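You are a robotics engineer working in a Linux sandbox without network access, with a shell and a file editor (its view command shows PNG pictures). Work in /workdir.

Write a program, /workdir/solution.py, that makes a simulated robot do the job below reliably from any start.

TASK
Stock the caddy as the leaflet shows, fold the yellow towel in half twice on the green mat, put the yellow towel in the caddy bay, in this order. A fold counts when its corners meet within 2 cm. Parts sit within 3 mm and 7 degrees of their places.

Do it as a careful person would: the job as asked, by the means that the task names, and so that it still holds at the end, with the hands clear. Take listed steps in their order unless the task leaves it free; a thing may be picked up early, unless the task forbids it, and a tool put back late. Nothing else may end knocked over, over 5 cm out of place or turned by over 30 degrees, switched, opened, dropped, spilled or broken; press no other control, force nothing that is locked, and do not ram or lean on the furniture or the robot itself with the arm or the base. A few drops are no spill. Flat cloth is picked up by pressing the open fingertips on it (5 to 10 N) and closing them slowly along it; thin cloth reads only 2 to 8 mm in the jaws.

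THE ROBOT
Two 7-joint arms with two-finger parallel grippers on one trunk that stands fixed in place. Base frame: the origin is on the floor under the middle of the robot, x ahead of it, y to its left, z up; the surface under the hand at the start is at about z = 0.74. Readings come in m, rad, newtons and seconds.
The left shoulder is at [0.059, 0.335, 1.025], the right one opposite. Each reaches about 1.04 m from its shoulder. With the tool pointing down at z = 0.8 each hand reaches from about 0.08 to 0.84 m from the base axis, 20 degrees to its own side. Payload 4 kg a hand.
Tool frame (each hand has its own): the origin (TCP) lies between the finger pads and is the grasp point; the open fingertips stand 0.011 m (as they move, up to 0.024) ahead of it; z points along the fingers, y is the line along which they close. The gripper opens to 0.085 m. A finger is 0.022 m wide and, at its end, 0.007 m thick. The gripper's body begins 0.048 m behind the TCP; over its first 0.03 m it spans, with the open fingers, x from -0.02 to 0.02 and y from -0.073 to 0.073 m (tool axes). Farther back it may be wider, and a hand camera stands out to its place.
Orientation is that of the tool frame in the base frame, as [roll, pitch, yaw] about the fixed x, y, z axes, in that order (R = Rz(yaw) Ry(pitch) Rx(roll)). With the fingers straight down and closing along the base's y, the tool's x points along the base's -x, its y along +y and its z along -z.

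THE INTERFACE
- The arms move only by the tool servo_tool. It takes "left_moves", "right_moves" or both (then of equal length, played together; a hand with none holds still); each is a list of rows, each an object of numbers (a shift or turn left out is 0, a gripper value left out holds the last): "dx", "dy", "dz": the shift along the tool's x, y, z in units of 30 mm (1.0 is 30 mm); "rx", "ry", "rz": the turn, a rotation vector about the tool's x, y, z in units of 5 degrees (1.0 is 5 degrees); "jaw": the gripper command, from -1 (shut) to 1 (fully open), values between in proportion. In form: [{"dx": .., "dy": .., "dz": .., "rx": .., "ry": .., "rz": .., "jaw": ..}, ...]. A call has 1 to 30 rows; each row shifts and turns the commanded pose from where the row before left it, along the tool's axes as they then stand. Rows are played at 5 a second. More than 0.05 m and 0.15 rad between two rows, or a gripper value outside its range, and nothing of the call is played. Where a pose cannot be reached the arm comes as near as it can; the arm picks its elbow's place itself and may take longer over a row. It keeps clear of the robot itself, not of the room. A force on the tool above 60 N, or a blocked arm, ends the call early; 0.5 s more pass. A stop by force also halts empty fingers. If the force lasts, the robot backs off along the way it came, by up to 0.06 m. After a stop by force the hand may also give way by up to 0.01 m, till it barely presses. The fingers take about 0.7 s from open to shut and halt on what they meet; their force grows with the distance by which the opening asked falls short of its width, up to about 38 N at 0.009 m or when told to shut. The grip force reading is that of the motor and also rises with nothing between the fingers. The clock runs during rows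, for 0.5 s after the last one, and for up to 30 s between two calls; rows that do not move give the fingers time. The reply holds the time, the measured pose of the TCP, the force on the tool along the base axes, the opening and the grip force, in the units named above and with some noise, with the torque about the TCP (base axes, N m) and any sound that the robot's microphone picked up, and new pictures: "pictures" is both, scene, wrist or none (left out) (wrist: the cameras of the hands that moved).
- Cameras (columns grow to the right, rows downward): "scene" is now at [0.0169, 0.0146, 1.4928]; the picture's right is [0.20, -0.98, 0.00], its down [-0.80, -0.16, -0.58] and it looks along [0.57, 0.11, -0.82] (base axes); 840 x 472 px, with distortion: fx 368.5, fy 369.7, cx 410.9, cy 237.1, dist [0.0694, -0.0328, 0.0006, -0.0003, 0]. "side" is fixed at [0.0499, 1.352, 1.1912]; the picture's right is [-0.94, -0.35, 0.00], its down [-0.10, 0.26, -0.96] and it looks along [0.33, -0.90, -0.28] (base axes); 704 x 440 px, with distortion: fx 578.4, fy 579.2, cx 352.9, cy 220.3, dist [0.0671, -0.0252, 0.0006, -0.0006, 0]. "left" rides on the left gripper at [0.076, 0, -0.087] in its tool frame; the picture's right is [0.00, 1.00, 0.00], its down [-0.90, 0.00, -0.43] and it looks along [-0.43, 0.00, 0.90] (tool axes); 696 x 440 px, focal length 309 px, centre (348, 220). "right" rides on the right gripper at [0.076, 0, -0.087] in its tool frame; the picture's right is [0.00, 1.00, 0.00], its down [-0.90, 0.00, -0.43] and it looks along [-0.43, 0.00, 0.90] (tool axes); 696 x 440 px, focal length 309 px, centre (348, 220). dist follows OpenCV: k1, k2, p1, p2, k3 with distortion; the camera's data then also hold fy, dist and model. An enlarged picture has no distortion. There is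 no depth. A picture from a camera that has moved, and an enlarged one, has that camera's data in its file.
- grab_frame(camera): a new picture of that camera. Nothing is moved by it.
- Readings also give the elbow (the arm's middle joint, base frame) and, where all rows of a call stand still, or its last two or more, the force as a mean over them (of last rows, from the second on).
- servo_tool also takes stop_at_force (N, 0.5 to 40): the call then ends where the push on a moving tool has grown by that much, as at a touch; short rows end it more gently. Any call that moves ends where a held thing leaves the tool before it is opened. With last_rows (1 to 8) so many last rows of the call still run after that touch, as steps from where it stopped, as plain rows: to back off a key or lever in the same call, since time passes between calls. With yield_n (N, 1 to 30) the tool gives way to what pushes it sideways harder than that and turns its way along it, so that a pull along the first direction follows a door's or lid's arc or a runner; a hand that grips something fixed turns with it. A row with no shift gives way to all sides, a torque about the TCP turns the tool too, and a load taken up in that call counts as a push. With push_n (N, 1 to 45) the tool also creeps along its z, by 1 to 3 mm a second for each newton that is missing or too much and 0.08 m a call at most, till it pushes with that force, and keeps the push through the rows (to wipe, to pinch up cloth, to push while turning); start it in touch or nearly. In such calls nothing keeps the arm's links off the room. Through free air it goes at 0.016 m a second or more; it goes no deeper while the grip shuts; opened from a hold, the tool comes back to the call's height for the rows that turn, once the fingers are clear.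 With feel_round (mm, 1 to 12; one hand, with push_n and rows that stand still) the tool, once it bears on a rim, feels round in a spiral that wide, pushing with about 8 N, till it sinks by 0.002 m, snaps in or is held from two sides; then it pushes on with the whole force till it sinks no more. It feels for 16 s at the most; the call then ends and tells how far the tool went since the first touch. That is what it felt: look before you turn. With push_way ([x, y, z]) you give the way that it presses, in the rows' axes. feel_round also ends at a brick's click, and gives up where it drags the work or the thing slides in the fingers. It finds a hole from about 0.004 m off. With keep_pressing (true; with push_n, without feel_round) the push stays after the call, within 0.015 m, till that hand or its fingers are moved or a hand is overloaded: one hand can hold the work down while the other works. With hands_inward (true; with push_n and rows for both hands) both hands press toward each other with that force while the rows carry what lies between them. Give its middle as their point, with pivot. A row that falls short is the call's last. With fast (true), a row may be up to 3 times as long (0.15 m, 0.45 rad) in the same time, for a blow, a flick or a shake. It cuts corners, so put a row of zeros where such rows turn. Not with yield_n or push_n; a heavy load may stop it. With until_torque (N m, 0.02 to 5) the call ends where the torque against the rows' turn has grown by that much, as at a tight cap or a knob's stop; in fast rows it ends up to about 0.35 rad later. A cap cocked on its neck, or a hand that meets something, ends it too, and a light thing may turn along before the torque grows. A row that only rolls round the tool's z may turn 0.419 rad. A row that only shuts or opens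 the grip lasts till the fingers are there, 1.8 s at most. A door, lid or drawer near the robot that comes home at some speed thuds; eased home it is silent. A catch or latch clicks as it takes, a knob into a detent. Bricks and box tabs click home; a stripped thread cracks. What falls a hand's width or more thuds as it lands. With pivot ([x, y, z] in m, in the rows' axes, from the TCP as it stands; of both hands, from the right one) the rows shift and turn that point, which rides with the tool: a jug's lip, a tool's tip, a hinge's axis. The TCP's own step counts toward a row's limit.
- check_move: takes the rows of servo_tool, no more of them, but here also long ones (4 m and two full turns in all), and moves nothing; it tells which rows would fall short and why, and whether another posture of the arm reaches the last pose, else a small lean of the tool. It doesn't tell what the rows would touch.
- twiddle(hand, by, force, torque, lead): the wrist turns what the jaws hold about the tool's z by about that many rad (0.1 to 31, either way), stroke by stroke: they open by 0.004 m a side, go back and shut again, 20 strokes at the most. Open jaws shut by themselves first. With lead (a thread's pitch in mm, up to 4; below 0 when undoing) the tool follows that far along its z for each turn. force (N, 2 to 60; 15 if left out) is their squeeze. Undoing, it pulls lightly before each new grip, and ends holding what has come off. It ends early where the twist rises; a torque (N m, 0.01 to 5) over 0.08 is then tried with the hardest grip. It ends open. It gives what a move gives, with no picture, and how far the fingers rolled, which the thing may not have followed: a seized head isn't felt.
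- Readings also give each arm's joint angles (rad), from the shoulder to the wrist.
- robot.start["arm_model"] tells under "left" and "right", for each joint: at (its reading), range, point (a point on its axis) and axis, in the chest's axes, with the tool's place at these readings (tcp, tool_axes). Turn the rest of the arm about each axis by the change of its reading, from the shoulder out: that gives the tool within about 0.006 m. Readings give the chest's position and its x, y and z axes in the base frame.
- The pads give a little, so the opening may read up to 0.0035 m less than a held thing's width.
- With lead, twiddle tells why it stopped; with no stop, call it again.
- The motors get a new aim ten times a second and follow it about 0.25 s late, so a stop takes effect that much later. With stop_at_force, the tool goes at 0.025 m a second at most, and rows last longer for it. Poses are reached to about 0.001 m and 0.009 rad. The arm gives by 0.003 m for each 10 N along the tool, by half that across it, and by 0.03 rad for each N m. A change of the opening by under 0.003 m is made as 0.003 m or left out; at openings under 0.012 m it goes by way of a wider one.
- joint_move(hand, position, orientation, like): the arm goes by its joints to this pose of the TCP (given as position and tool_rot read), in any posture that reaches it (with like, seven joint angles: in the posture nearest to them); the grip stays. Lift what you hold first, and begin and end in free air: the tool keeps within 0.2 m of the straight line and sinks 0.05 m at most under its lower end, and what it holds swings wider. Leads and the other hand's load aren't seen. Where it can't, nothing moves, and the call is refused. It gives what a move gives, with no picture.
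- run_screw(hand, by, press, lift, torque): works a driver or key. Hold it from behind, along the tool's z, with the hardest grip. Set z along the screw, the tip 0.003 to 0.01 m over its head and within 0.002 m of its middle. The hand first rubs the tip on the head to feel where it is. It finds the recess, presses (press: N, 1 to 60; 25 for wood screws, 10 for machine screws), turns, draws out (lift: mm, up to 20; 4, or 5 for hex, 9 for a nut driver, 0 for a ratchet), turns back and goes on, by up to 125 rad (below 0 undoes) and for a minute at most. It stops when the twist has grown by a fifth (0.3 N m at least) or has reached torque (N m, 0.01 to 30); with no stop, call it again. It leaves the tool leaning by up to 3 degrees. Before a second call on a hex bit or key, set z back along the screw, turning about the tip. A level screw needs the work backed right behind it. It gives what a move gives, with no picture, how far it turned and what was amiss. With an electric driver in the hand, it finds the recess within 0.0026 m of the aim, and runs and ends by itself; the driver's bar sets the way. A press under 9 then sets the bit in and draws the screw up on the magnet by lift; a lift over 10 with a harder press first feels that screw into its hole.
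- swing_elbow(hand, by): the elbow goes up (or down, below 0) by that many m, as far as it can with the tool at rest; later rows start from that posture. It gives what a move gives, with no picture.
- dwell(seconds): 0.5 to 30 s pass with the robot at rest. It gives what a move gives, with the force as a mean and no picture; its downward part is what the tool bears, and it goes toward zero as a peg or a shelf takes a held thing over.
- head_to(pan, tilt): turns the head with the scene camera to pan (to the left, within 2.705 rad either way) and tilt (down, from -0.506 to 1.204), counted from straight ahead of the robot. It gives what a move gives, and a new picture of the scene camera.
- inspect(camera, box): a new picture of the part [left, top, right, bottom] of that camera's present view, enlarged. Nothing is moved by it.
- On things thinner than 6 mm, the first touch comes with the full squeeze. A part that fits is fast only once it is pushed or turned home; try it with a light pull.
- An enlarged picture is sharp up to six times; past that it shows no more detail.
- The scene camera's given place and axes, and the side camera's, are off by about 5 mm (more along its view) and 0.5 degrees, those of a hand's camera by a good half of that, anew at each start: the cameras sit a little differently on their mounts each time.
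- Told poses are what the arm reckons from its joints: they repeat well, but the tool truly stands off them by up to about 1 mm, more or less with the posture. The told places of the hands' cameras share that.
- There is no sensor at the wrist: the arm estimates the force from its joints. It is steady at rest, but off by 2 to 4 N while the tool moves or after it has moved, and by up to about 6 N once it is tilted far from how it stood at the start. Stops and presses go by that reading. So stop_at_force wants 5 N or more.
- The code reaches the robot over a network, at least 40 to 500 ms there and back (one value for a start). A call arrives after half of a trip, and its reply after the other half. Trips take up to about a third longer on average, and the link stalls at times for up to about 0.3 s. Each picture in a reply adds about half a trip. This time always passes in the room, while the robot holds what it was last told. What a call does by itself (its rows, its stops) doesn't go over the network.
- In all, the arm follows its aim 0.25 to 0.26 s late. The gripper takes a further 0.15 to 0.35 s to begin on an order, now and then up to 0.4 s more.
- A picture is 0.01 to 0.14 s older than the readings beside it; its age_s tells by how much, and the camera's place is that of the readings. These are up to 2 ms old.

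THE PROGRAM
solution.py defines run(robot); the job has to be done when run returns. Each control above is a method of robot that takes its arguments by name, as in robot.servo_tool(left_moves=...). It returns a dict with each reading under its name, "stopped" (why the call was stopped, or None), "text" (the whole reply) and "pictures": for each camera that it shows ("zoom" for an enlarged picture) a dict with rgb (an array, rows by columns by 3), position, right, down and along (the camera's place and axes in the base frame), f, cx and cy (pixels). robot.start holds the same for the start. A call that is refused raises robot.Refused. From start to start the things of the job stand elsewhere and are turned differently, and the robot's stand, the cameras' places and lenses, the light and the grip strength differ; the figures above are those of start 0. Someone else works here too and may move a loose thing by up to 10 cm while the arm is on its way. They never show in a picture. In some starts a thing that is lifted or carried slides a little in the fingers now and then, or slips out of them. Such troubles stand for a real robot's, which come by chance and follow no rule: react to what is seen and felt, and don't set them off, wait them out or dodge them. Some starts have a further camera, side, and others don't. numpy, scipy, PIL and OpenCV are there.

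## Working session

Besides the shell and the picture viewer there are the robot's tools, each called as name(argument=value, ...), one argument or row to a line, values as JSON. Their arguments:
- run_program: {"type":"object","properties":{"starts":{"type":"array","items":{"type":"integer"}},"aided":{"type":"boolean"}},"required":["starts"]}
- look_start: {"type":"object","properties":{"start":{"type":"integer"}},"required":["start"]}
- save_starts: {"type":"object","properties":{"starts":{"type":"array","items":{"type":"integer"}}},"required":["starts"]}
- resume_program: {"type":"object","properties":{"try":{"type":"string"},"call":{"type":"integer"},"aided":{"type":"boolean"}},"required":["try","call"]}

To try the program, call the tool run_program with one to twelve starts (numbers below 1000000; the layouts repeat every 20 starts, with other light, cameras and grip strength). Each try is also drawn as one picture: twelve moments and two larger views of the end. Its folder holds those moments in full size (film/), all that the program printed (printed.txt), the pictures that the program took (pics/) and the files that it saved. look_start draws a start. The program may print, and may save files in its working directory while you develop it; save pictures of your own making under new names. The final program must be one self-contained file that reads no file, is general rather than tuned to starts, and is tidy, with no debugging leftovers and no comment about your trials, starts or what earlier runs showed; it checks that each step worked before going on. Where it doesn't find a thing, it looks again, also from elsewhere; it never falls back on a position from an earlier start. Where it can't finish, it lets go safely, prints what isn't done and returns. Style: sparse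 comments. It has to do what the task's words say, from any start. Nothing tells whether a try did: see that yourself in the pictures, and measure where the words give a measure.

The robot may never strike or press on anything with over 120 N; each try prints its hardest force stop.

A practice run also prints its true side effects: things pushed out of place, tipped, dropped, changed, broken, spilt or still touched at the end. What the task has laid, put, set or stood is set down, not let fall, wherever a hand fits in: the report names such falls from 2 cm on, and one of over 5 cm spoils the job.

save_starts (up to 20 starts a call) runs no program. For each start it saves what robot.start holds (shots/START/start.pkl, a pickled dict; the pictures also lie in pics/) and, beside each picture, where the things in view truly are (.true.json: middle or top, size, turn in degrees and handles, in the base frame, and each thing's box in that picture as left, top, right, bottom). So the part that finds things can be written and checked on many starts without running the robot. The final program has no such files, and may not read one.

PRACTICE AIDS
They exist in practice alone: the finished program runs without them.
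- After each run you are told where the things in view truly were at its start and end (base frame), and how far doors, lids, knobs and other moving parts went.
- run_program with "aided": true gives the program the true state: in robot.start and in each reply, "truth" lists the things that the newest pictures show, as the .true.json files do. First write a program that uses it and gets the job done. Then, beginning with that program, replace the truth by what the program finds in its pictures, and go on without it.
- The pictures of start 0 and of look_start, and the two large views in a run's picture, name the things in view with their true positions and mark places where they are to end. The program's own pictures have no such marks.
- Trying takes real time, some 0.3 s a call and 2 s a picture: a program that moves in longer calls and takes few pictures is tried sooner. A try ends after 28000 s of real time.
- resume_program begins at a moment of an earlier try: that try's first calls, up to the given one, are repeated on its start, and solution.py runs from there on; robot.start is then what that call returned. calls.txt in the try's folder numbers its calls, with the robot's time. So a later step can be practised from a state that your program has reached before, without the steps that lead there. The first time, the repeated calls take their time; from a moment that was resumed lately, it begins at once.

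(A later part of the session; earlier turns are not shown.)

```bash
cd /workdir; cat src/see.py src/caddy.py src/parts.py src/cloth.py
```

```text
class Plan:
    """A level grid of points round a centre; rows run along x and columns along y."""

    def __init__(self, centre, half, step, z):
        self.n = 2 * int(half / step) + 1
        self.step, self.z = step, z
        self.origin = np.asarray(centre[:2], float) - step * (self.n // 2)
        i, j = np.mgrid[:self.n, :self.n]
        self.points = np.dstack([self.origin[0] + step * i, self.origin[1] + step * j, np.full(i.shape, z)])

    def xy(self, cols_rows):
        return self.origin + self.step * np.asarray(cols_rows, float)[..., ::-1]

    def cell(self, xy):
        return ((np.asarray(xy, float)[..., :2] - self.origin) / self.step)[..., ::-1]

    def fill(self, polygon):
        mask = np.zeros((self.n, self.n), np.uint8)
        cv2.fillPoly(mask, [np.round(16 * self.cell(polygon)).astype(np.int32)], 1, shift=4)
        return mask > 0


def disc(r):
    return cv2.getStructuringElement(cv2.MORPH_ELLIPSE, (2 * r + 1, 2 * r + 1))


def opened(mask, r):
    return cv2.morphologyEx(mask.astype(np.uint8), cv2.MORPH_OPEN, disc(r)) > 0


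def closed(mask, r):
    return cv2.morphologyEx(mask.astype(np.uint8), cv2.MORPH_CLOSE, disc(r)) > 0


def grown(mask, r):
    return (cv2.dilate if r > 0 else cv2.erode)(mask.astype(np.uint8), disc(abs(r))) > 0


def largest(mask):
    labels, n = ndimage.label(mask)
    return labels == 1 + np.argmax(np.bincount(labels.ravel())[1:]) if n else mask


def outline(mask):
    contours = cv2.findContours(mask.astype(np.uint8), cv2.RETR_EXTERNAL, cv2.CHAIN_APPROX_NONE)[0]
    return max(contours, key=len)[:, 0].astype(float)


def chroma(rgb, blur=1.0):
    """Log ratios red over green and green over blue, and the brightness."""
    f = cv2.GaussianBlur(rgb.astype(np.float32), (0, 0), blur) + 4
    return np.log(f[..., 0] / f[..., 1]), np.log(f[..., 1] / f[..., 2]), f.mean(-1)


TABLE, MAT, FLOOR, BLOCK = 0.74, 0.742, 0.744, 0.770
BORE_TOP = BLOCK - 0.003
HOLES = np.array([[127.0, 82.3, 18.4], [127.0, 23.1, 18.4], [127.0, -38.0, 21.4], [127.0, -90.2, 6.9],
                  [65.7, 78.4, 16.4], [65.7, 20.3, 13.8], [65.7, -32.0, 7.3], [65.7, -82.1, 7.3]]) / 1000
BAY, BLOCK_MIDDLE, CADDY_HALF = np.array([-0.056, 0.0]), np.array([0.096, 0.0]), np.array([0.158, 0.111])


def placed(pose, points):
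    """Points of a frame with this x, y and turn."""
    return np.asarray(points, float) @ turn(UP, pose[2])[:2, :2].T + pose[:2]


def local(pose, xy):
    return (xy - pose[:2]) @ turn(UP, pose[2])[:2, :2]


def ring(n):
    return heading(np.arange(n) * 2 * np.pi / n).T


def caddy_guess(view):
    """The caddy's pose from its red bay and dark holes, and how well they match."""
    plan = Plan((0.55, -0.1), 0.5, 0.004, 0.76)
    rg, gb, light = chroma(view.sample(plan.points), 0.6)
    red = np.clip((rg - gb - 0.2) / 0.3, 0, 1) * (light > 15)
    model = Plan((0, 0), 0.22, plan.step, 0)
    best = (-1.0,)
    for angle in np.radians(np.arange(-40, 41, 4)):
        box = lambda x0, x1, y: model.fill(placed([0, 0, angle], [(x0, -y), (x1, -y), (x1, y), (x0, y)])).astype(np.float32)
        bay, rest = box(-0.152, 0.03, 0.105), box(-0.18, 0.15, 0.135) - box(-0.158, 0.04, 0.111)
        score = cv2.filter2D(red, -1, bay / bay.sum() - rest / rest.sum(), borderType=cv2.BORDER_CONSTANT)
        best = max(best, (float(score.max()), *plan.points.reshape(-1, 3)[score.argmax(), :2], angle))
    return np.array(best[1:]), best[0]


def bore(view, light, centre, radius, reach=0.003):
    """The middle of the dark bore near this place, and the share of its rim that was seen."""
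    dirs, steps = ring(48), np.arange(-reach - 0.001, reach + 0.00101, 0.0002)
    xy = centre + dirs[:, None] * (radius + steps)[:, None]
    rise = ndimage.gaussian_filter1d(view.sample(np.dstack([xy, np.full(xy.shape[:2], BORE_TOP)]), light), 2.5, order=1)[:, 5:-5]
    edge, strength = steps[5:-5][rise.argmax(1)], rise.max(1)
    weight = clear = np.clip(strength / 0.012, 0, 1) ** 2
    design = np.c_[dirs, np.ones(len(dirs))]
    for scale in (0.002, 0.001, 0.0006, 0.0005):
        fit = np.linalg.solve(design.T * weight @ design + np.diag([0.01, 0.01, 1.0]), design.T * weight @ edge)
        weight = clear / (1 + ((edge - design @ fit) / scale) ** 4)
    return centre + fit[:2], float(weight.mean())


def find_holes(view, pose, empty, reach=0.015, sway=0.0):
    """The middles of those empty holes that show clearly, by their numbers."""
    light = np.log(view.rgb[..., :2].astype(np.float32).mean(-1) + 8)
    plan = Plan(placed(pose, BLOCK_MIDDLE), 0.13 + reach, 0.001, BORE_TOP)
    level = cv2.GaussianBlur(view.sample(plan.points, light), (0, 0), 1.2)
    slopes = [np.tanh(s / 0.04) for s in np.gradient(level)]
    model, dirs, best = Plan((0, 0), 0.125, plan.step, 0), ring(60), (-1e9,)
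    for angle in pose[2] + np.arange(-sway, sway + 0.001, 0.025):
        kernels = np.zeros((2, model.n, model.n), np.float32)
        for x, y, r in HOLES[empty]:
            cols, rows = np.round(model.cell(placed([0, 0, angle], (x, y) - BLOCK_MIDDLE) + r * dirs)).astype(int).T
            kernels[:, rows, cols] = dirs.T
        score = sum(cv2.filter2D(s, -1, k) for s, k in zip(slopes, kernels))[130:-130, 130:-130]
        best = max(best, (float(score.max()), *plan.points[130:-130, 130:-130].reshape(-1, 3)[score.argmax(), :2], angle))
    found = {}
    for i in empty:
        centre = placed(np.array(best[1:]), HOLES[i, :2] - BLOCK_MIDDLE)
        for span in (0.004, 0.002):
            centre, seen = bore(view, light, centre, HOLES[i, 2], span)
        if seen > 0.6:
            found[i] = centre
    return found


def fitted(pose, found):
    """The caddy's pose through the holes that were found; with few of them it keeps its turn."""
    holes, seen = HOLES[list(found), :2], np.array(list(found.values()))
    misfit = lambda q: np.r_[(placed(q, holes) - seen).ravel(), 0.012 * (q[2] - pose[2])]
    return least_squares(misfit, pose, loss="soft_l1", f_scale=0.001).x


def mount_error(views, pose):
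    """How a hand's camera really sits, as a shift and a turn in its own axes, from several views of the holes."""
    seen = []
    for view in views:
        found = find_holes(view, pose, range(len(HOLES)), 0.025, 0.08)
        if len(found) >= 4:
            seen.append((view, list(found), view.project([at(xy, BORE_TOP) for xy in found.values()])))
    if len(seen) < 3:
        return None

    def misfit(q):
        parts = [(v.corrected(q[:6]).project(np.c_[placed(q[6:], HOLES[i, :2]), np.full(len(i), BORE_TOP)]) - px).ravel() for v, i, px in seen]
        return np.concatenate(parts + [1.5 * q[:6] / [0.002, 0.002, 0.004, 0.003, 0.003, 0.003]])

    q = least_squares(misfit, np.r_[np.zeros(6), pose], x_scale=0.001, loss="soft_l1", f_scale=1.5).x
    return q[:6], q[6:]


# Colours as log(R/G), log(G/B) and log brightness, each less that of the table's wood, and the spread of the brightness.
BLACK, WHITE, CHROME, STEEL = (-0.14, -0.33, -0.75, 0.35), (-0.19, -0.35, 0.25, 0.3), (0.04, -0.08, -0.45, 0.35), (-0.12, -0.28, 0.1, 0.6)
BLUE, NAVY, YELLOW, RED = (-0.62, -0.9, -0.5, 0.4), (-0.15, -0.55, -0.6, 0.4), (0.02, 1.05, -0.05, 0.4), (0.7, 0.25, -0.75, 0.4)
GREEN, LABEL, HOLLOW = (-0.8, 0.15, -0.42, 0.4), (-0.25, -0.08, -0.2, 0.4), (0.0, -0.1, -1.4, 0.35)


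class Kind:
    """A round part: the height of its foot and of the grip, and its profile from the foot up as height, radius (mm) and colour."""

    def __init__(self, name, foot, grip, *profile):
        self.name, self.foot, self.grip = name, foot, grip
        self.z, self.r = (np.array([p[k] for p in profile]) / 1000 for k in (0, 1))
        self.colours = [p[2] for p in profile[1:]]
        self.height, self.radius = self.z.max(), self.r.max()
        self.held = 2 * self.radius_at(grip - 0.003)
        self.freed = max(self.held, 2 * self.r[self.z > grip].max()) + 0.01

    def radius_at(self, z):
        return np.interp(z, self.z, self.r, left=0, right=0)

    def shows(self, points, slope):
        """Which of its points are not hidden by the part itself, seen from x at this slope."""
        s = np.arange(0.001, 0.14, 0.002)
        ray = points[:, None] + s[:, None] * [np.cos(slope), 0, np.sin(slope)]
        return (np.hypot(ray[..., 0], ray[..., 1]) > self.radius_at(ray[..., 2]) - 0.0003).all(1)

    @functools.cache
    def looks(self, slope):
        """Points of the skin with their colours, and of the edges with their normals, as seen from x at this slope."""
        skin, edges = [], []
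        for z0, z1, r0, r1, colour in zip(self.z, self.z[1:], self.r, self.r[1:], self.colours):
            if colour:
                for d in ring(8):
                    facing = unit([d[0] * (z1 - z0), d[1] * (z1 - z0), r0 - r1]) @ [np.cos(slope), 0, np.sin(slope)]
                    skin.append((*d * (r0 + r1) / 2, (z0 + z1) / 2, *colour, facing - 0.15))
            edges += [(0, s * self.radius_at(z), z, 0, s, 0) for z in np.arange(z0 + 0.003, z1, 0.006 / max(np.cos(slope), 0.1)) for s in (-1, 1)]
            edges += [(*d * r0, z0, *d, 0) for d in ring(6 + 2 * int(r0 / 0.0025))]
        skin, edges = np.array(skin), np.array(edges)
        return skin[self.shows(skin[:, :3], slope) & (skin[:, 7] > 0)], edges[self.shows(edges[:, :3], slope)]


OIL = Kind("oil bottle", TABLE, 0.062, (0, 18), (22, 18, NAVY), (63, 18, NAVY), (70, 18, BLUE), (85, 10, BLUE), (85, 12.7, None), (98, 12.7, BLACK), (98, 0, BLACK))
STABILIZER = Kind("stabilizer bottle", TABLE, 0.072, (0, 21), (25, 21, YELLOW), (75, 21, None), (81, 21, YELLOW), (98, 10, YELLOW), (98, 12.7, None),
                  (112, 12.5, BLACK), (112, 0, BLACK))
JAR = Kind("grease jar", TABLE, 0.056, (0, 16), (16, 16, STEEL), (46, 16, LABEL), (46, 17, None), (57.5, 16.7, GREEN), (58, 0, GREEN))
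SOCKET = Kind("plug socket", TABLE, 0.058, (0, 13.5), (59, 13.5, CHROME), (63, 11.3, None), (63, 4.7, STEEL), (63, 1.5, HOLLOW), (63, 0, HOLLOW))
GAUGE = Kind("tire gauge", FLOOR, 0.086, (25, 6), (60, 6, RED), (97, 6, RED), (110, 8, CHROME), (117, 9, CHROME), (127, 5, None), (127, 0, STEEL))
PLUG = Kind("spark plug", FLOOR, 0.072, (28, 11), (40, 11, None), (46, 7, None), (62, 6, WHITE), (77, 6, WHITE), (78, 3, WHITE), (86, 3, None), (86, 0, STEEL))
LEAFLET = (OIL, OIL, STABILIZER, GAUGE, JAR, SOCKET, PLUG, PLUG)


class PartsView:
    """A hand camera's picture, made ready for matching the parts' looks."""

    def __init__(self, view, wood_at, opening=MAX_OPEN):
        self.view = view
        rg, gb, light = chroma(view.rgb, 0.7)
        colour = np.dstack([rg, gb, np.log(light)])
        rows, cols = np.indices(light.shape)
        self.free = ((rows < 255) | (rows < 390) & (np.abs(cols - 348) < 1200 * opening)).astype(np.float32)
        table = Plan(wood_at, 0.16, 0.005, TABLE).points
        wood = view.sample(table, colour)[view.sample(table, self.free) > 0.9]
        wood = wood[(np.abs(wood[:, :2] - (0.33, 0.42)) < 0.2).all(1)]
        colour -= np.median(wood, 0) if len(wood) > 50 else (0.33, 0.42, 4.8)
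        colour[..., :2] *= np.clip((colour[..., 2:] + 1.8) / 0.7, 0, 1)
        self.image = np.dstack([np.maximum(colour, -1.4), self.free])

    def match(self, kind, xy, slack):
        """For a part standing at each xy: how well its colours and its edges show, and how much of it is in view."""
        toward = self.view.pos[:2] - xy
        far = np.linalg.norm(toward, axis=1)
        slopes = np.round(np.arctan2(self.view.pos[2] - kind.foot - 0.8 * kind.height, far), 1)
        u = (toward + 1e-9) / (far[:, None] + 1e-9)
        out = np.zeros((3, len(xy)))
        for slope in np.unique(slopes[slopes > 0.3]):
            i = np.flatnonzero(slopes == slope)

            def sample(p):
                level = xy[i, None] + u[i, None] * p[:, :1] + u[i, None, ::-1] * [-1, 1] * p[:, 1:2]
                return self.view.sample(np.dstack([level, np.tile(kind.foot + p[:, 2], (len(i), 1))]), self.image)

            skin, edges = kind.looks(slope)
            seen = sample(skin)
            unlike = (((seen[..., :2] - skin[:, 3:5]) / 0.2) ** 2).sum(-1) + ((seen[..., 2] - skin[:, 5]) / skin[:, 6]) ** 2
            inner, outer = (sample(edges[:, :3] + s * slack * edges[:, 3:]) for s in (-1, 1))
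            step = np.tanh(np.linalg.norm((inner - outer)[..., :3], axis=-1) / 0.35) * (inner[..., 3] * outer[..., 3] > 0.99)
            weight = seen[..., 3] * skin[:, 7] / skin[:, 7].sum()
            out[:, i] = (weight * np.minimum(unlike, 10)).sum(1), step.mean(1), weight.sum(1)
        return out


def likeness(views, kind, xy, slack):
    unlike, edges, seen = sum(v.match(kind, xy, slack) for v in views)
    return np.exp(-(unlike + 2) / (seen + 0.2) / 2) * edges / (seen + 0.2)


def pinpoint(views, kind, xy):
    """Where the part near xy stands exactly, and how well it matches."""
    for half, step, slack in ((0.005, 0.001, 0.0015), (0.0015, 0.00025, 0.0008)):
        grid = Plan(xy, half, step, 0).points[..., :2]
        flat = grid.reshape(-1, 2)
        score = sum(v.match(kind, flat, slack)[1] for v in views) if step < 0.001 else likeness(views, kind, flat, slack)
        xy = flat[ndimage.gaussian_filter(score.reshape(grid.shape[:2]), 0.8, mode="nearest").argmax()]
    return xy, float(likeness(views, kind, xy[None], 0.0015)[0])


def find_parts(views, kinds, centre, caddy):
    """The likeliest places of these parts outside the caddy, as pairs of kind and place."""
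    plan = Plan(centre, 0.3, 0.0025, 0)
    xy = plan.points.reshape(-1, 3)[:, :2]
    keep = (np.abs(local(caddy, xy)) > CADDY_HALF + 0.005).any(1) & (np.abs(xy[:, 1] - centre[1]) < 0.2)
    peaks = []
    for kind in set(kinds):
        score = np.zeros((plan.n, plan.n))
        score.flat[keep] = likeness(views, kind, xy[keep], 0.002)
        peaks += [(score.flat[i], kind, xy[i]) for i in np.flatnonzero((score == ndimage.maximum_filter(score, 15)) & (score > 0.08))]
    found = []
    for _, kind, xy in sorted(peaks, key=lambda p: -p[0]):
        if sum(k is kind for k, _ in found) < kinds.count(kind) and all(norm(xy - q) > kind.radius + k.radius - 0.003 for k, q in found):
            found.append((kind, pinpoint(views, kind, xy)[0]))
    return found


MAT_HALF = np.array([0.22, 0.21])
SIDES = (0.298, 0.326)
AREA = 0.295 * 0.32


def left_of(v):
    return np.array([-v[1], v[0]])


def find_mat(view):
    """The middle of the green mat, and how well it matches."""
    plan = Plan((0.55, 0.2), 0.55, 0.004, MAT)
    rg, _, light = chroma(view.sample(plan.points), 0.6)
    green = np.clip((0.1 - rg) / 0.08, 0, 1) * (light > 15)
    offset = np.abs(Plan((0, 0), 0.26, plan.step, 0).points[..., :2]) - MAT_HALF
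    inner, outer = ((offset.max(-1) // 0.03 == k).astype(np.float32) for k in (-1, 0))
    score = cv2.filter2D(green, -1, inner / inner.sum() - outer / outer.sum(), borderType=cv2.BORDER_CONSTANT)
    return plan.points.reshape(-1, 3)[score.argmax(), :2], float(score.max())


class Cloth:
    """The towel's outline on a level plan, anticlockwise in steps of 2 mm; within masks what may belong to it."""

    def __init__(self, view, mat, plan, within=True):
        self.plan = plan
        around = Plan(mat, 0.19, 0.004, MAT)
        rg, gb, light = chroma(view.sample(around.points), 0.5)
        green = (light > 15) & (rg < np.percentile(rg[light > 15], 10) + 0.06)
        mat_rg, mat_gb = np.median(rg[green]), np.median(gb[green])
        rg, gb, self.light = chroma(view.sample(plan.points))
        rg, gb = rg - mat_rg, gb - mat_gb
        on_mat = (np.abs(plan.points[..., :2] - mat) < MAT_HALF - 0.015).all(-1)
        yellow = (gb > 0.42) & (rg > 0.12) & (rg < 0.65) | on_mat & (rg > 0.18) & (gb > 0.15)
        self.mask = ndimage.binary_fill_holes(largest(closed(opened(yellow & within, 2), 2)))
        self.area = self.mask.sum() * plan.step ** 2
        self.found = self.area > 0.0006
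        if not self.found:
            return
        self.depth = ndimage.distance_transform_edt(self.mask) * plan.step
        rim = ndimage.gaussian_filter1d(plan.xy(outline(self.mask)), 1.5, axis=0, mode="wrap")
        if np.sum(rim[:, 0] * np.roll(rim[:, 1], -1) - rim[:, 1] * np.roll(rim[:, 0], -1)) < 0:
            rim = rim[::-1]
        run = np.r_[0, np.cumsum(np.linalg.norm(np.diff(rim, axis=0), axis=1))]
        self.rim = np.c_[tuple(np.interp(np.arange(0, run[-1], 0.002), run, c) for c in rim.T)]
        self.centre = plan.points[self.mask][:, :2].mean(0)

    def inside(self, xy):
        c = self.plan.cell(xy)
        return ndimage.map_coordinates(self.depth, [c[..., 1], c[..., 0]], order=1)

    def bend(self, k):
        """The left turn of the outline at each point, between chords of k points."""
        a, b = self.rim - np.roll(self.rim, k, 0), np.roll(self.rim, -k, 0) - self.rim
        return np.arctan2(a[:, 0] * b[:, 1] - a[:, 1] * b[:, 0], (a * b).sum(1))

    def tips(self):
        """Points that stick out: index on the outline, and how much each is like a free corner."""
        near, mid, far = self.bend(6), self.bend(14), self.bend(30)
        both = near + mid
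        peaks = np.flatnonzero((both == ndimage.maximum_filter1d(both, 21, mode="wrap")) & (both > 0.7))
        odd = ((near - 1.4) ** 2 + (mid - 1.5) ** 2 + (far - 1.55) ** 2) / 0.35 ** 2
        return [(i, float(np.exp(-odd[i] / 2))) for i in peaks]

    def inward(self, i):
        n = len(self.rim)
        return left_of(unit(self.rim[(i + 14) % n] - self.rim[i - 14]))

    def stray(self, i, j):
        """How far the outline from i on to j strays from a straight line."""
        part = np.roll(self.rim, -i, 0)[:(j - i) % len(self.rim) + 1]
        return float(np.abs((part - part[0]) @ left_of(unit(part[-1] - part[0]))).max())

    def farthest(self, way, near=None, reach=1.0):
        """The point of the outline that lies farthest this way, within reach of near; None if there is none."""
        rim = self.rim[np.linalg.norm(self.rim - (self.centre if near is None else near), axis=1) < reach] if self.found else []
        return rim[np.argmax(rim @ way)] if len(rim) else None

    def edge_before(self, xy, inward):
        """Where a fingertip that slides inward through xy first meets the cloth."""
        along, aside = (self.rim - xy) @ inward, (self.rim - xy) @ left_of(inward)
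        lane = (np.abs(aside) < 0.011) & (along > -0.04) & (along < 0.02)
        return xy + inward * (along[lane].min() if lane.any() else -0.008)

    def foothold(self, corner, closing, w):
        """The point nearest to the corner at which both fingertips rest on cloth."""
        grid = corner + np.mgrid[-0.07:0.07:0.002, -0.07:0.07:0.002].reshape(2, -1).T
        tips = np.array([s * (w / 2 + 0.003) * closing + t * left_of(closing) for s in (-1, 1) for t in (-0.007, 0.007)])
        lack = np.maximum(0.003 - self.inside(grid[:, None] + tips), 0).sum(1)
        return grid[np.argmin(np.linalg.norm(grid - corner, axis=1) + 12 * lack)]

    def legs(self, i):
        """Where the straight stretches of the outline on both sides of point i end."""
        n = len(self.rim)
        reach = [max(k for k in range(5, min(155, n // 2), 5) if k == 5 or self.stray(*(i, (i + s * k) % n)[::s]) < 0.007) for s in (1, -1)]
        return (i + reach[0]) % n, (i - reach[1]) % n

    def quad(self):
        """The corners, anticlockwise, of the four straight lines along the middle parts of the outline's sides."""
        angle = np.radians(cv2.minAreaRect(self.rim.astype(np.float32))[2])
        ends = [np.argmax(self.rim @ heading(angle + np.pi / 4 + k * np.pi / 2)) for k in range(4)]
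        lines = []
        for i, j in zip(np.roll(ends, 1), ends):
            n = max((j - i) % len(self.rim), 5)
            vx, vy, x, y = cv2.fitLine(np.roll(self.rim, -i, 0)[n // 8:n - n // 8].astype(np.float32), cv2.DIST_L1, 0, 1e-4, 1e-4).ravel()
            lines.append(np.cross((x, y, 1), (x + vx, y + vy, 1)))
        corners = np.cross(lines, np.roll(lines, -1, 0))
        return corners[:, :2] / (corners[:, 2:] + 1e-12)

    def flaws(self):
        """How far the outline stays short of each of these corners, and how far it strays from the lines at most."""
        quad = self.quad()
        stray = max(abs(cv2.pointPolygonTest(quad.astype(np.float32), tuple(map(float, p)), True)) for p in self.rim)
        return np.linalg.norm(self.rim - quad[:, None], axis=-1).min(1), stray

    def reach(self, xy, way, lanes):
        """How far the cloth reaches this way from xy, as the median over lanes given by their shifts from xy."""
        found = []
        for shift in lanes:
            d = self.rim - xy - shift
            found += [(d @ way)[np.abs(d @ left_of(way)) < 0.002].max(initial=-1)]
        return float(np.median(found))

    def box(self):
        """The sides of the smallest rectangle round it, short one first."""
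        return np.sort(cv2.minAreaRect(self.rim.astype(np.float32))[1])
```

```bash
cd /workdir; cat src/shop.py; cat exp/carry.py exp/v8.py
```

```text
class Unfinished(Exception):
    pass


class Bench(Body):
    """The robot at the table: where things stand, and moves that keep clear of them."""

    def __init__(self, robot):
        super().__init__(robot)
        self.mount = {h: np.zeros(6) for h in HANDS}
        self.caddy = None
        self.loose, self.stocked = [], []

    def look(self, hand):
        return View(self.note(self.robot.grab_frame(camera=hand))["pictures"][hand]).corrected(self.mount[hand])

    def hole(self, i):
        return placed(self.caddy, HOLES[i, :2])

    def posts(self):
        """What stands on the table, as upright cylinders; the strip behind the caddy is left to the leaflet."""
        parts = self.loose + [(LEAFLET[i], self.hole(i)) for i in self.stocked]
        walls = np.r_[np.linspace((-1, 1), (1, 1), 24), np.linspace((-1, -1), (1, -1), 24), np.linspace((-1, -1), (-1, 1), 18)] * (CADDY_HALF - 0.008)
        return np.array([(*xy, kind.radius, FLOOR + kind.height) for kind, xy in parts] + [(*xy, 0.008, 0.774) for xy in placed(self.caddy, walls)] +
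                        [(*placed(self.caddy, (0.27 + 0.27 * (z - TABLE), y)), 0.02, z) for y in np.arange(-0.3, 0.2, 0.02) for z in (0.8, 0.9, 1.005)])

    def route(self, hand, p, R, w, load=None):
        """Waypoints up, across and down to a pose, as low as the things on the table allow; load is the radius and the drop of a held part."""
        posts, ends = self.posts(), ((self.pos(hand), self.rot(hand)), (p, R))
        for z in np.arange(min(q[2] for q, _ in ends), 1.2, 0.015):
            tops = [(q, S) if z <= q[2] else (at(q, z), reaching(hand, at(q, z), *yaw_lean(S))) for q, S in ends]
            line = np.linspace(*(unwound(hand, *top) for top in tops), 24)[1:-1]
            balls = np.concatenate([hand_balls(q[:3], down(q[3], q[4:]), max(w, self.width(hand))) for q in line])
            if gap_to_posts(balls, posts) > 0.015 and (not load or gap_to_posts(np.c_[line[:, :2], line[:, 2] - load[1], np.zeros(len(line))], posts + [0, 0, load[0] + 0.01, 0]) > 0.015):
                break
        return [tops[0], (*tops[1], None if load else w), (p, R)]

    def fly(self, hand, p, R, w, speed=0.24):
        self.go({hand: self.route(hand, p, R, w)}, speed)
        return norm(self.pos(hand) - p) < 0.004

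    def park(self, hand):
        p = at(self.caddy[:2] + (-0.05, 0.42), 1.05) if hand == "left" else np.array([0.42, self.caddy[1] - 0.25, 1.05])
        self.fly(hand, p, reaching(hand, p, outward(hand, p) + np.pi), MAX_OPEN)

    def scene_views(self):
        """Pictures of the table from the head, turned more and more ways."""
        yield View(self.note(self.robot.grab_frame(camera="scene"))["pictures"]["scene"])
        aside = {h: at((0.35, 1.5 * SHOULDER[h][1]), 1.12) for h in HANDS}
        self.go({h: [self.leaning(h, at(self.pos(h), 1.12)), (p, reaching(h, p, outward(h, p) + np.pi))] for h, p in aside.items()})
        for pan in (0.0, -0.5, 0.5):
            yield View(self.note(self.robot.head_to(pan=pan, tilt=0.95))["pictures"]["scene"])

    def find_caddy(self):
        for view in self.scene_views():
            self.caddy, match = caddy_guess(view)
            if match > 0.7:
                return
        raise Unfinished("the caddy was not found")

    def calibrate(self, hand):
        """Looks at the caddy's empty holes from several sides, which places both the caddy and the hand's camera."""
        self.park(HANDS[hand == "left"])
        for attempt in range(3):
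            block, views = at(placed(self.caddy, BLOCK_MIDDLE), BLOCK), []
            for yaw, distance in ((-1.5, 0.13), (0, 0.2), (1.5, 0.13), (-0.7, 0.16), (0.7, 0.16))[:3 + 2 * attempt]:
                self.fly(hand, *eye_pose(hand, block, outward(hand, block) + np.pi + yaw, distance), MAX_OPEN)
                views.append(self.look(hand))
            fit = mount_error(views, self.caddy)
            if fit:
                self.mount[hand], self.caddy = fit
                return
            self.park(hand)
            self.find_caddy()
        raise Unfinished("the caddy's holes were not found")


class Stocker(Bench):
    """Moves the parts into the caddy with the right hand."""

    def parts_view(self):
        return PartsView(self.look("right"), placed(self.caddy, (0.04, -0.23)), self.width("right"))

    def survey_parts(self):
        wanted = [kind for i, kind in enumerate(LEAFLET) if i not in self.stocked]
        views = []
        for y in (-0.235, -0.17, -0.3):
            for x in (0.16, 0.02, -0.13):
                self.fly("right", *eye_pose("right", at(placed(self.caddy, (x, y)), 0.8), np.pi / 2, 0.31, 0.0), MAX_OPEN)
                views.append(self.parts_view())
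            self.loose = find_parts(views, wanted, placed(self.caddy, (0.03, -0.21)), self.caddy)
            if len(self.loose) == len(wanted):
                break
        plugs = [xy for kind, xy in self.loose if kind is PLUG]
        if len(plugs) == 2:
            self.rack_turn = bearing(plugs[0] - plugs[1])

    def plan_grip(self, i, xy):
        """The hand's orientation at the part and at its hole, such that both are in reach and clear of the other things."""
        kind, posts = LEAFLET[i], self.posts()

        def ways(p, w, lean, yaws):
            for yaw in yaws:
                R = down(yaw, -lean * heading(yaw))
                if abs(roll("right", p, yaw)) < 2.5 and in_reach("right", p, R, 0.02) and in_reach("right", p + 0.06 * UP, R, 0.01):
                    gap = min(gap_to_posts(hand_balls(p - s * R[:, 2], R, w), posts[(posts[:, 3] > 0.78)]) for s in (0, 0.03, 0.06))
                    yield 0.05 * abs(roll("right", p, yaw)) + 100 * max(0, 0.015 - gap), yaw, R

        # The leaflet shows the plugs' flats along the caddy's sides.
        twist = self.caddy[2] - self.rack_turn if kind is PLUG else 0.0
        yaws, options = np.radians(np.arange(0, 360, 10)), []
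        for lean in (0, 0.1, -0.1, 0.2, -0.2, 0.3, -0.3, 0.4, -0.4, 0.5, 0.6):
            if options and min(o[0] for o in options) < abs(lean):
                break
            takes = ways(at(xy, kind.foot + kind.grip), kind.freed + 0.008, lean, yaws)
            puts = list(ways(at(self.hole(i), FLOOR + kind.grip), kind.freed, lean, yaws + twist))
            options += [(a[0] + b[0] + abs(lean) + 0.02 * abs(a[1] - b[1]), a[2], b[2]) for a in takes for b in puts
                        if kind is not PLUG or abs(wrap(6 * (b[1] - a[1] - twist))) < 0.1]
        if not options:
            raise Unfinished("the " + kind.name + " is out of reach")
        return min(options, key=lambda o: o[0])[1:]

    def holds_part(self, kind):
        return abs(self.width("right") - kind.held) < 0.004

    def back_off(self, kind):
        p, R = self.pos("right"), self.rot("right")
        self.move("right", w=kind.freed)
        self.move("right", p - max(0.065, kind.height - kind.grip + 0.045) * R[:, 2], speed=0.1)

    def take(self, kind, xy, R):
        above = at(xy, kind.foot + kind.height)
        self.fly("right", *eye_pose("right", above, yaw_lean(R)[0], 0.09, 0.07), 0.07)
        views = [self.parts_view()]
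        xy, match = pinpoint(views, kind, xy)
        log("   top", kind.name, mm(xy), "%.2f" % match)
        w = kind.freed + 0.008
        self.fly("right", at(xy, kind.foot + kind.grip) - 0.075 * R[:, 2], R, max(w, 0.05), speed=0.15)
        views.append(self.parts_view())
        xy, match = pinpoint(views, kind, xy)
        last = likeness(views[1:], kind, xy[None], 0.0015)[0]
        log("   near", (1000 * xy).round(1), "%.2f %.2f" % (match, last))
        if match < 0.07 or last < 0.03:
            return False
        p = at(xy, kind.foot + kind.grip)
        self.go({"right": [(p - 0.06 * R[:, 2], R, w), (None,), (p,)]}, speed=0.1)
        if norm(self.pos("right") - p) < 0.003:
            self.move("right", w=0.0)
        log("   shut", self.width("right"), self.force("right"), mm(self.pos("right") - p))
        if not self.holds_part(kind):
            self.back_off(kind)
            return False
        self.move("right", p + 0.035 * UP, speed=0.08)
        return self.holds_part(kind)

    def sight_hole(self, i):
        """Updates the caddy's pose from the holes that the right hand's camera sees; False if they aren't there."""
        empty = [j for j in range(len(HOLES)) if j not in self.stocked]
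        found = find_holes(self.look("right"), self.caddy, empty, 0.008)
        log("   holes", {j: (1000 * (xy - self.hole(j))).round(1).tolist() for j, xy in found.items()})
        if found:
            self.caddy = fitted(self.caddy, found)
        return bool(found)

    def put(self, i, R):
        kind = LEAFLET[i]
        self.go({"right": self.route("right", at(self.hole(i), BLOCK + 0.018 + kind.grip), R, kind.held, (kind.radius, kind.grip))}, speed=0.15)
        if not self.holds_part(kind):
            return False
        self.sight_hole(i)
        seated = lambda: self.pos("right")[2] - kind.grip < FLOOR + 0.013
        for _ in range(3):
            self.move("right", at(self.hole(i), BLOCK + 0.014 + kind.grip), R, speed=0.05)
            self.move("right", at(self.hole(i), FLOOR - 0.002 + kind.grip), speed=0.025, stop_at_force=7)
            log("   in", mm(self.pos("right") - at(self.hole(i), FLOOR + kind.grip)), self.force("right"), self.width("right"))
            if not self.holds_part(kind):
                return False
            if not seated():
                self.play({"right": [{"jaw": -1}] * 3}, push_n=8, feel_round=5, push_way=(R.T @ -UP).tolist())
                log("   felt", mm(self.pos("right") - at(self.hole(i), FLOOR + kind.grip)))
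            if seated():
                self.back_off(kind)
                return True
            self.move("right", self.pos("right") + 0.015 * UP, speed=0.05)
            self.sight_hole(i)
        raise Unfinished("the " + kind.name + " would not go into its hole")

    def stands_in_hole(self, i):
        """Looks whether the part is in its hole, and takes the caddy's place from it."""
        kind = copy.copy(LEAFLET[i])
        kind.foot = FLOOR
        view = self.parts_view()
        xy, match = pinpoint([view], kind, self.hole(i))
        log("   stands", (1000 * (xy - self.hole(i))).round(1), "%.2f" % match)
        return match > 0.03

    def stock_part(self, i):
        kind = LEAFLET[i]
        for _ in range(5):
            places = [j for j, (k, _) in enumerate(self.loose) if k is kind]
            if places:
                xy = self.loose.pop(places[0])[1]
                take, put = self.plan_grip(i, xy)
                self.loose.append((kind, xy))
                log("==", i, kind.name, self.state["clock"], [np.degrees([yaw_lean(R)[0], norm(yaw_lean(R)[1])]).round().tolist() for R in (take, put)])
                taken = self.take(kind, xy, take)
                if taken:
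                    self.loose.pop()
                if taken and self.put(i, put) and self.stands_in_hole(i):
                    self.stocked.append(i)
                    return
            self.survey_parts()
        raise Unfinished("the " + kind.name + " is not in the caddy")

    def stock(self):
        self.rack_turn = np.pi / 2
        self.survey_parts()
        log("loose", [(k.name[:4], mm(xy)) for k, xy in self.loose])
        for i in range(len(LEAFLET)):
            self.stock_part(i)


def heel_pose(g, w, tilt, z):
    R = down(g.yaw, tilt * g.closing + g.side * heading(g.yaw))
    across = R[:, 1] * np.sign(R[:2, 1] @ g.closing)
    return at(g.xy + g.w * g.closing, MAT + z + 0.011 * abs(np.sin(g.side))) - w / 2 * across - tip(w) * R[:, 2], R


def clamp(b, grips, stack=0.004):
    tilt = {h: stack / (g.w + 0.007) for h, g in grips.items()}
    b.go({h: [heel_pose(g, g.w, tilt[h], z) for z in (0.035, 0.01)] for h, g in grips.items()}, speed=0.1)
    paths = {}
    for h, g in grips.items():
        widths = np.linspace(g.w, 0.014, 6)
        paths[h] = [(*heel_pose(g, g.w, tilt[h], 0.01), g.w)] * 4 + [(*heel_pose(g, v, tilt[h], 0.01), w) for v, w in zip(widths, list(widths[1:]) + [0.014])]
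    b.go(paths, push_n=5)
    log("   down", [round(1000 * (b.fingertips(h)[2] - MAT), 1) for h in grips], [round(b.force(h)[2], 1) for h in grips], [grips[h].side for h in grips])
    b.go({h: [(b.pos(h) + at(0.004 * k * grips[h].closing, z / 1000), None, 0.0) for k, z in ((0, 0.5), (0.5, 1), (1, 1.5), (1, 1.5), (1, 2), (1, 2), (1, 6), (1, 12), (1, 20))] for h in grips})


def gentle(b, grips, height=0.0085):
    tilt = {h: (height - 0.0005) / (g.w + 0.007) for h, g in grips.items()}
    b.go({h: [heel_pose(g, g.w, tilt[h], z) for z in (0.035, height)] for h, g in grips.items()}, speed=0.07)
    b.go({h: [(heel_pose(g, v, tilt[h], height)[0], None, v) for v in np.linspace(g.w, 0.014, 5)[1:]] + [(heel_pose(g, 0.004, tilt[h], height)[0], None, 0.0)] * 6 for h, g in grips.items()})


def deepen(b, grips, rise=0.016):
    log("   first", [b.width(h) for h in grips])
    p = {h: b.pos(h) for h in grips}
    b.go({h: [(p[h] + at(0.008 * g.closing, rise),)] + [(None, None, 0.016)] * 5 for h, g in grips.items()}, speed=0.05)
    b.go({h: [(p[h] + at(0.016 * g.closing, -0.001),)] + [(None, None, 0.0)] * 5 + [(p[h] + at(0.016 * g.closing, 0.02),)] for h, g in grips.items()}, speed=0.04)


VARIANTS = {"A": ((0.03, 0.03), None), "B": ((0.03, 0.026), clamp), "C": ((0.026, 0.022), clamp), "D": ((0.034, 0.03), clamp),
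            "E": ((0.021, 0.021), lambda b, g: (gentle(b, g), deepen(b, g)))}


def take_square(b, cloth, name):
    depths, how = VARIANTS[name]
    posts = b.posts()
    quad = cloth.quad()
    k = np.argmin((quad + np.roll(quad, -1, 0))[:, 0])
    v = unit(quad[k] - quad[(k + 1) % 4])
    u = -left_of(v)
    lanes = np.linspace(-0.01, 0.01, 3)

    def toe(cloth, front, s, inset):
        xy = front + s * v * (cloth.reach(front, s * v, np.outer(lanes, u)) - inset)
        return xy - u * (cloth.reach(xy, -u, np.outer(lanes, v) * 0.7) + 0.007)

    front = cloth.centre - u * (cloth.reach(cloth.centre, -u, np.outer(lanes, v)) - 0.025)
    insets = dict(zip(HANDS, (0.019, 0.015)))
    grips = best_pair(*(Grip(toe(cloth, front, s, insets[h]), u, depth + 0.007, 0.15).ways(h, posts) for h, s, depth in zip(HANDS, (1, -1), depths)))[0]
    b.hover(grips)
    for h, s in zip(HANDS, (1, -1)):
        close = Cloth(b.look(h), b.mat, Plan(cloth.centre, 0.14, 0.001, MAT + 0.005))
        xy = toe(close, front, s, insets[h])
        log("   toe moved", mm([(xy - grips[h].xy) @ u, (xy - grips[h].xy) @ v]))
        grips[h].xy = xy
    if how:
        how(b, grips)
    else:
        b.pinch(grips)
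    log("   variant", name, [b.width(h) for h in grips])
    return u, v, 0.165 - max(depths)


def mat_cycle(b, name):
    cloth = b.survey_towel()
    drawing("it%02d" % b.round, b.view, cloth)
    u, v, drop = take_square(b, cloth, name)
    bar = Bar(b)
    end = np.array([max(b.mat[0] - 0.16, 0.41), b.mat[1] - 0.06])
    bar.go((bar.middle + 0.03 * X, 0.08), (bar.middle + 0.09 * X, drop + 0.02), (end + (drop + 0.02) * X, drop + 0.05), angle=np.pi / 2, speed=0.1)
    hanging(b)
    bar.lay(end, -X, drop, 0.02, 0.012)
    b.let_go({h: -X for h in HANDS}, 0.02, 0.0)
    gaps(b, "free " + name, -X, Y, True)


def run(robot):
    b = resumed(robot, 10)
    b.stocked = []
    gaps(b, "before", -X, Y, True)
    for b.round, name in enumerate("CBE"):
        mat_cycle(b, name)
    drawing("it09", b.view, b.survey_towel())
```

```bash
cd /workdir; cat exp/dbg.py exp/res.py exp/r1.py exp/r2.py; cat mont.py
```

```text
def log(*a):
    import re
    with open("log.txt", "a") as f:
        print(re.sub(r"np.float64\(([^)]*)\)", r"\1", " ".join(map(str, a))).split("; the commanded")[0], file=f)


def thing(b, name):
    for t in b.state.get("truth", []):
        if t["name"] == name:
            return t


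def towel(b):
    return thing(b, "yellow towel")


def mm(v):
    return np.round(np.asarray(v, float) * 1000).astype(int).tolist()


def show(b, tag="", hands=HANDS):
    s = b.state
    log(tag, "t", s["clock"], (s.get("stopped") or "")[:70])
    for h in hands:
        y, l = yaw_lean(b.rot(h))
        log("   ", h, mm(s[h + "_position"]), "yaw %.0f lean %.0f" % (np.degrees(y), np.degrees(norm(l))), "F", s[h + "_force"], "w", s[h + "_gripper_width"], "g", s[h + "_grasp_force"])
    t = towel(b)
    if t:
        log("    towel", mm(t["own_corners"]), t["lies_open"], t["top_z"])


def snap(b, name, reply, cam):
    cv2.imwrite(name + ".jpg", reply["pictures"][cam]["rgb"][:, :, ::-1])


STARTS = {0: [0.508, 0.193, 1.005], 1: [0.45, 0.095, 1.029], 2: [0.453, 0.084, 1.061], 3: [0.452, 0.084, 1.046], 4: [0.527, 0.132, 0.983], 5: [0.376, 0.025, 1.019], 6: [0.446, 0.108, 1.071], 7: [0.416, 0.197, 1.076], 8: [0.447, 0.108, 1.051], 9: [0.376, 0.011, 0.992], 10: [0.437, 0.143, 1.067], 11: [0.449, 0.097, 1.047], 12: [0.454, 0.074, 1.091], 13: [0.52, 0.159, 1.017], 14: [0.455, 0.068, 1.055], 15: [0.451, 0.093, 1.083], 16: [0.514, 0.176, 1.03], 17: [0.505, 0.2, 1.036], 18: [0.375, 0.033, 1.035], 19: [0.449, 0.097, 1.035]}


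def which(robot):
    return min(STARTS, key=lambda k: norm(np.subtract(STARTS[k], robot.start["left_position"])))


def drawing(name, v, c, marks=()):
    im = v.sample(c.plan.points)[:, :, ::-1].copy()
    for p in marks:
        cv2.circle(im, tuple(map(int, c.plan.cell(p))), 5, (255, 0, 0), 2)
    im = im[::-1, ::-1].copy()
    n = c.plan.n - 1
    for i, q in c.tips():
        p = (n - c.plan.cell(c.rim[i])).astype(int)
        cv2.circle(im, tuple(map(int, p)), 3, (0, 0, 255), 1)
        cv2.putText(im, '%d' % (q * 100), (int(p[0]) + 4, int(p[1])), 0, 0.45, (255, 255, 255), 1)
    im = im[50:-50, 50:-50].copy()
    cv2.putText(im, '%.2f' % (c.area / .09), (320, 16), 0, 0.6, (255, 255, 255), 2)
    cv2.imwrite(name + ".jpg", im)


_note = Body.note


def note(self, reply):
    for line in reply.get("text", "").split("\n"):
        if not line.startswith(("clock", "left_", "right_", "chest", "head", "left joints", "right joints", "taken")) and "times; it has" not in line and "stops so far" not in line and line:
            log("      >", reply.get("clock"), line[:260])
    return _note(self, reply)


Body.note = note


def report(b):
    ts = b.state.get("truth", [])
    c = thing(b, "tractor caddy")
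    if c:
        pose = np.r_[c["centre"][:2], np.radians(c["yaw"] + 90)]
        for t in ts:
            if "foot_top_z" in t and t is not c:
                d = local(pose, np.array(t["centre"][:2])) - HOLES[:, :2]
                i = np.argmin(np.linalg.norm(d, axis=1))
                log("TRUE", t["name"][:12], i, mm(d[i]), t["foot_top_z"][0], t["tilt"], t["yaw"] if "spark" in t["name"] else "")


ROUNDS = 12


def nearest_corner(b, p):
    t = towel(b)
    if not t:
        return None
    d = np.array(t["own_corners"])[:, :len(p)] - p
    i = int(np.argmin(np.linalg.norm(d, axis=1)))
    return i, mm(d[i])


def hanging(b):
    b.note(b.robot.grab_frame(camera="scene"))
    t = towel(b)
    if t:
        log("   hanging", mm(np.array(t["own_corners"]) - [0, 0, MAT]))


def aims(b, grips):
    t = towel(b)
    if t:
        c = np.array(t["own_corners"])[:, :2]
        log("   aims", {h: [(mm((p - g.xy - g.w / 2 * g.closing) @ g.closing), mm((p - g.xy) @ left_of(g.closing))) for p in c] for h, g in grips.items()}, [(round(g.yaw, 2), g.side) for g in grips.values()])


def gaps(b, tag, way, side, fresh=False):
    if fresh:
        b.note(b.robot.grab_frame(camera="scene"))
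    t = towel(b)
    if not t:
        return log("   gaps", tag, "no truth")
    c = np.array(t["own_corners"])
    d = np.linalg.norm(c[:, None] - c, axis=-1)
    q = np.c_[c[:, :2] @ way, c[:, :2] @ side, c[:, 2] - MAT]
    if d.max() < 0.1:
        o = np.argsort(q[:, 2])
        log("   gaps", tag, "max", mm(d.max()), [(int(i), mm(q[i] - q[o[0]] * [1, 1, 0])) for i in o])
    else:
        pairs = min((((0, 1), (2, 3)), ((0, 3), (1, 2))), key=lambda p: d[p[0]] + d[p[1]])
        pairs = [sorted(p, key=lambda i: q[i, 2]) for p in sorted(pairs, key=lambda p: -q[p[0], 1])]
        log("   gaps", tag, [((int(i), int(j)), mm(q[j] - q[i])) for i, j in pairs])


def zoom(b, h, name, box=(98, 60, 598, 380)):
    r = b.note(b.robot.inspect(camera=h, box=list(box)))
    cv2.imwrite(name + ".jpg", r["pictures"]["zoom"]["rgb"][:, :, ::-1])


CAL = {0: ([[0.00373, -0.00111, 0.00321, 0.00182, 0.00198, 0.00062], [-2e-05, -0.00044, 0.00247, 0.00055, 3e-05, 4e-05]], [0.5748, -0.0098, -0.0012], [0.6068, 0.3342]), 1: ([[0.00095, 0.0007, 0.00065, -0.00153, 0.00055, 0.00021], [-0.00319, 0.00176, -0.00228, -0.00085, -0.00104, -0.00024]], [0.6246, -0.1111, -0.0004], [0.6566, 0.2409]), 2: ([[0.00124, -0.00059, -0.00154, 4e-05, 0.00101, 0.00034], [0.00164, 0.00039, 0.00493, -0.00015, 0.00109, 0.00035]], [0.5753, -0.1094, -0.0023], [0.6113, 0.2226]), 3: ([[0.00083, -0.00356, -0.00121, 0.00077, 0.00055, 0.00017], [0.00014, 0.00213, 0.00198, -0.00043, 0.00013, 4e-05]], [0.4759, -0.0597, -0.0018], [0.5079, 0.2763]), 4: ([[0.00236, 0.001, -0.0021, -0.00051, 0.00104, 0.00029], [0.00139, 0.0004, 0.00932, -0.00011, 0.00115, 0.00042]], [0.525, -0.0587, -0.0011], [0.557, 0.2933]), 5: ([[0.00051, 0.00084, -0.00443, -0.00093, 0.00063, 0.00025], [0.00016, 0.00301, 0.00108, -0.00111, 0.00023, 9e-05]], [0.4752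, -0.2095, 0.0006], [0.5032, 0.1345]), 6: ([[0.00107, 0.00042, -0.00159, -0.00069, 0.0007, 0.00023], [-0.00155, -1e-05, 0.00057, 0.0008, -0.00066, -0.00017]], [0.4751, -0.0596, 0.0002], [0.4951, 0.2844]), 7: ([[0.00043, -0.00294, 0.00265, 5e-05, 0.0001, 1e-05], [-0.00026, 0.00064, 0.00104, -0.00051, -0.00016, -5e-05]], [0.4748, -0.0096, -0.001], [0.5028, 0.3424]), 8: ([[-0.00172, 0.00014, -0.00792, -0.00057, -0.00094, -0.00026], [0.00033, -0.00273, 0.00088, 0.00096, 0.00024, 8e-05]], [0.5249, -0.0601, -0.0045], [0.5569, 0.2879]), 9: ([[-0.00307, -0.00012, 0.0003, -0.00033, -0.00076, -0.00014], [0.00078, -0.00087, 0.00085, 0.00082, -5e-05, -0.00012]], [0.4756, -0.2103, 0.0015], [0.5036, 0.1377]), 10: ([[-0.00031, -0.00299, 0.00237, 0.0009, -0.00021, -7e-05], [0.00156, 0.00065, -0.00474, -0.00026, 0.00053, 0.0001]], [0.4253, -0.0607, -0.0002], [0.4533, 0.2913]), 11: ([[-0.00073, 0.00033, 0.00097, -0.00078, -0.00154, -0.00057], [0.00026, -0.00073, 0.00406, 0.00052, 0.00185, 0.00072]], [0.4747, -0.1092, 0.0003], [0.5027, 0.2348])}


def resumed(robot, k):
    b = Folder(robot)
    m, c, mat = CAL[k]
    b.mount, b.caddy, b.mat = {h: np.array(x) for h, x in zip(HANDS, m)}, np.array(c), np.array(mat)
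    b.stocked = list(range(8))
    b.dice, b.let_go_at, b.round = np.random.default_rng(0), [], 0
    return b


def C(b):
    return np.array(towel(b)["own_corners"])


def run(robot):
    b = Stocker(robot)
    b.find_caddy()
    for h in HANDS:
        b.calibrate(h)
        log("cal", h, mm(b.caddy), (1000 * b.mount[h]).round(1))
    b.stock()
    b.park("right")
    b.note(robot.grab_frame(camera="scene"))
    report(b)


def run(robot):
    b = Folder(robot)
    view = View(robot.start["pictures"]["scene"])
    b.find_caddy()
    guess = b.caddy
    for h in HANDS:
        b.calibrate(h)
    b.mat = find_mat(view)[0] + (b.caddy - guess)[:2]
    log("cal", [b.mount[h].round(5).tolist() for h in HANDS], b.caddy.round(4).tolist(), b.mat.round(4).tolist())
    b.stocked = list(range(8))
    try:
        b.fold()
    except Unfinished as e:
        log("UNFINISHED", e)
    bay = at(placed(b.caddy, BAY), FLOOR)
    b.park("right")
    b.fly("left", *eye_pose("left", bay, outward("left", bay) + np.pi, 0.2, 0.0), MAX_OPEN)
    cv2.imwrite("it99.jpg", b.look("left").sample(Plan(bay, 0.19, 0.001, 0.75).points)[::-1, ::-1, ::-1])
    gaps(b, "end", X, Y)
import sys, glob, cv2, numpy as np, os
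# usage: mont.py run[,run] cols width pattern...
cols=int(sys.argv[2]); W=int(sys.argv[3]); H=int(W*float(os.environ.get('AR',0.6)))
fs=[]
for r in sys.argv[1].split(','):
  for d in ([r] if os.path.isdir(r) else [f'runs/{r}'] if os.path.isdir(f'runs/{r}') else sorted(glob.glob(f'runs/{r}*'))):
    for p in sys.argv[4:]:
        fs+=sorted(glob.glob(f'{d}/pics/{p}*.png')) or sorted(glob.glob(f'{d}/{p}*.png')) or sorted(glob.glob(f'{d}/{p}*.jpg'))
ims=[]
for f in fs:
    im=cv2.imread(f); s=min(W/im.shape[1],H/im.shape[0])
    im=cv2.resize(im,None,fx=s,fy=s,interpolation=cv2.INTER_AREA if s<1 else cv2.INTER_CUBIC)
    c=np.zeros((H,W,3),np.uint8); c[:min(H,im.shape[0]),:min(W,im.shape[1])]=im[:H,:W]
    n=f.split('/')[1].split('start')[-1]+':'+os.path.basename(f)[:-4]
    cv2.putText(c,n,(4,14),0,0.45,(0,0,0),3); cv2.putText(c,n,(4,14),0,0.45,(255,255,255),1)
    ims.append(c)
while len(ims)%cols: ims.append(np.zeros((H,W,3),np.uint8))
cv2.imwrite(os.environ.get('OUT','tmp/m.png'),np.vstack([np.hstack(ims[i:i+cols]) for i in range(0,len(ims),cols)]))
print(len(fs))
```

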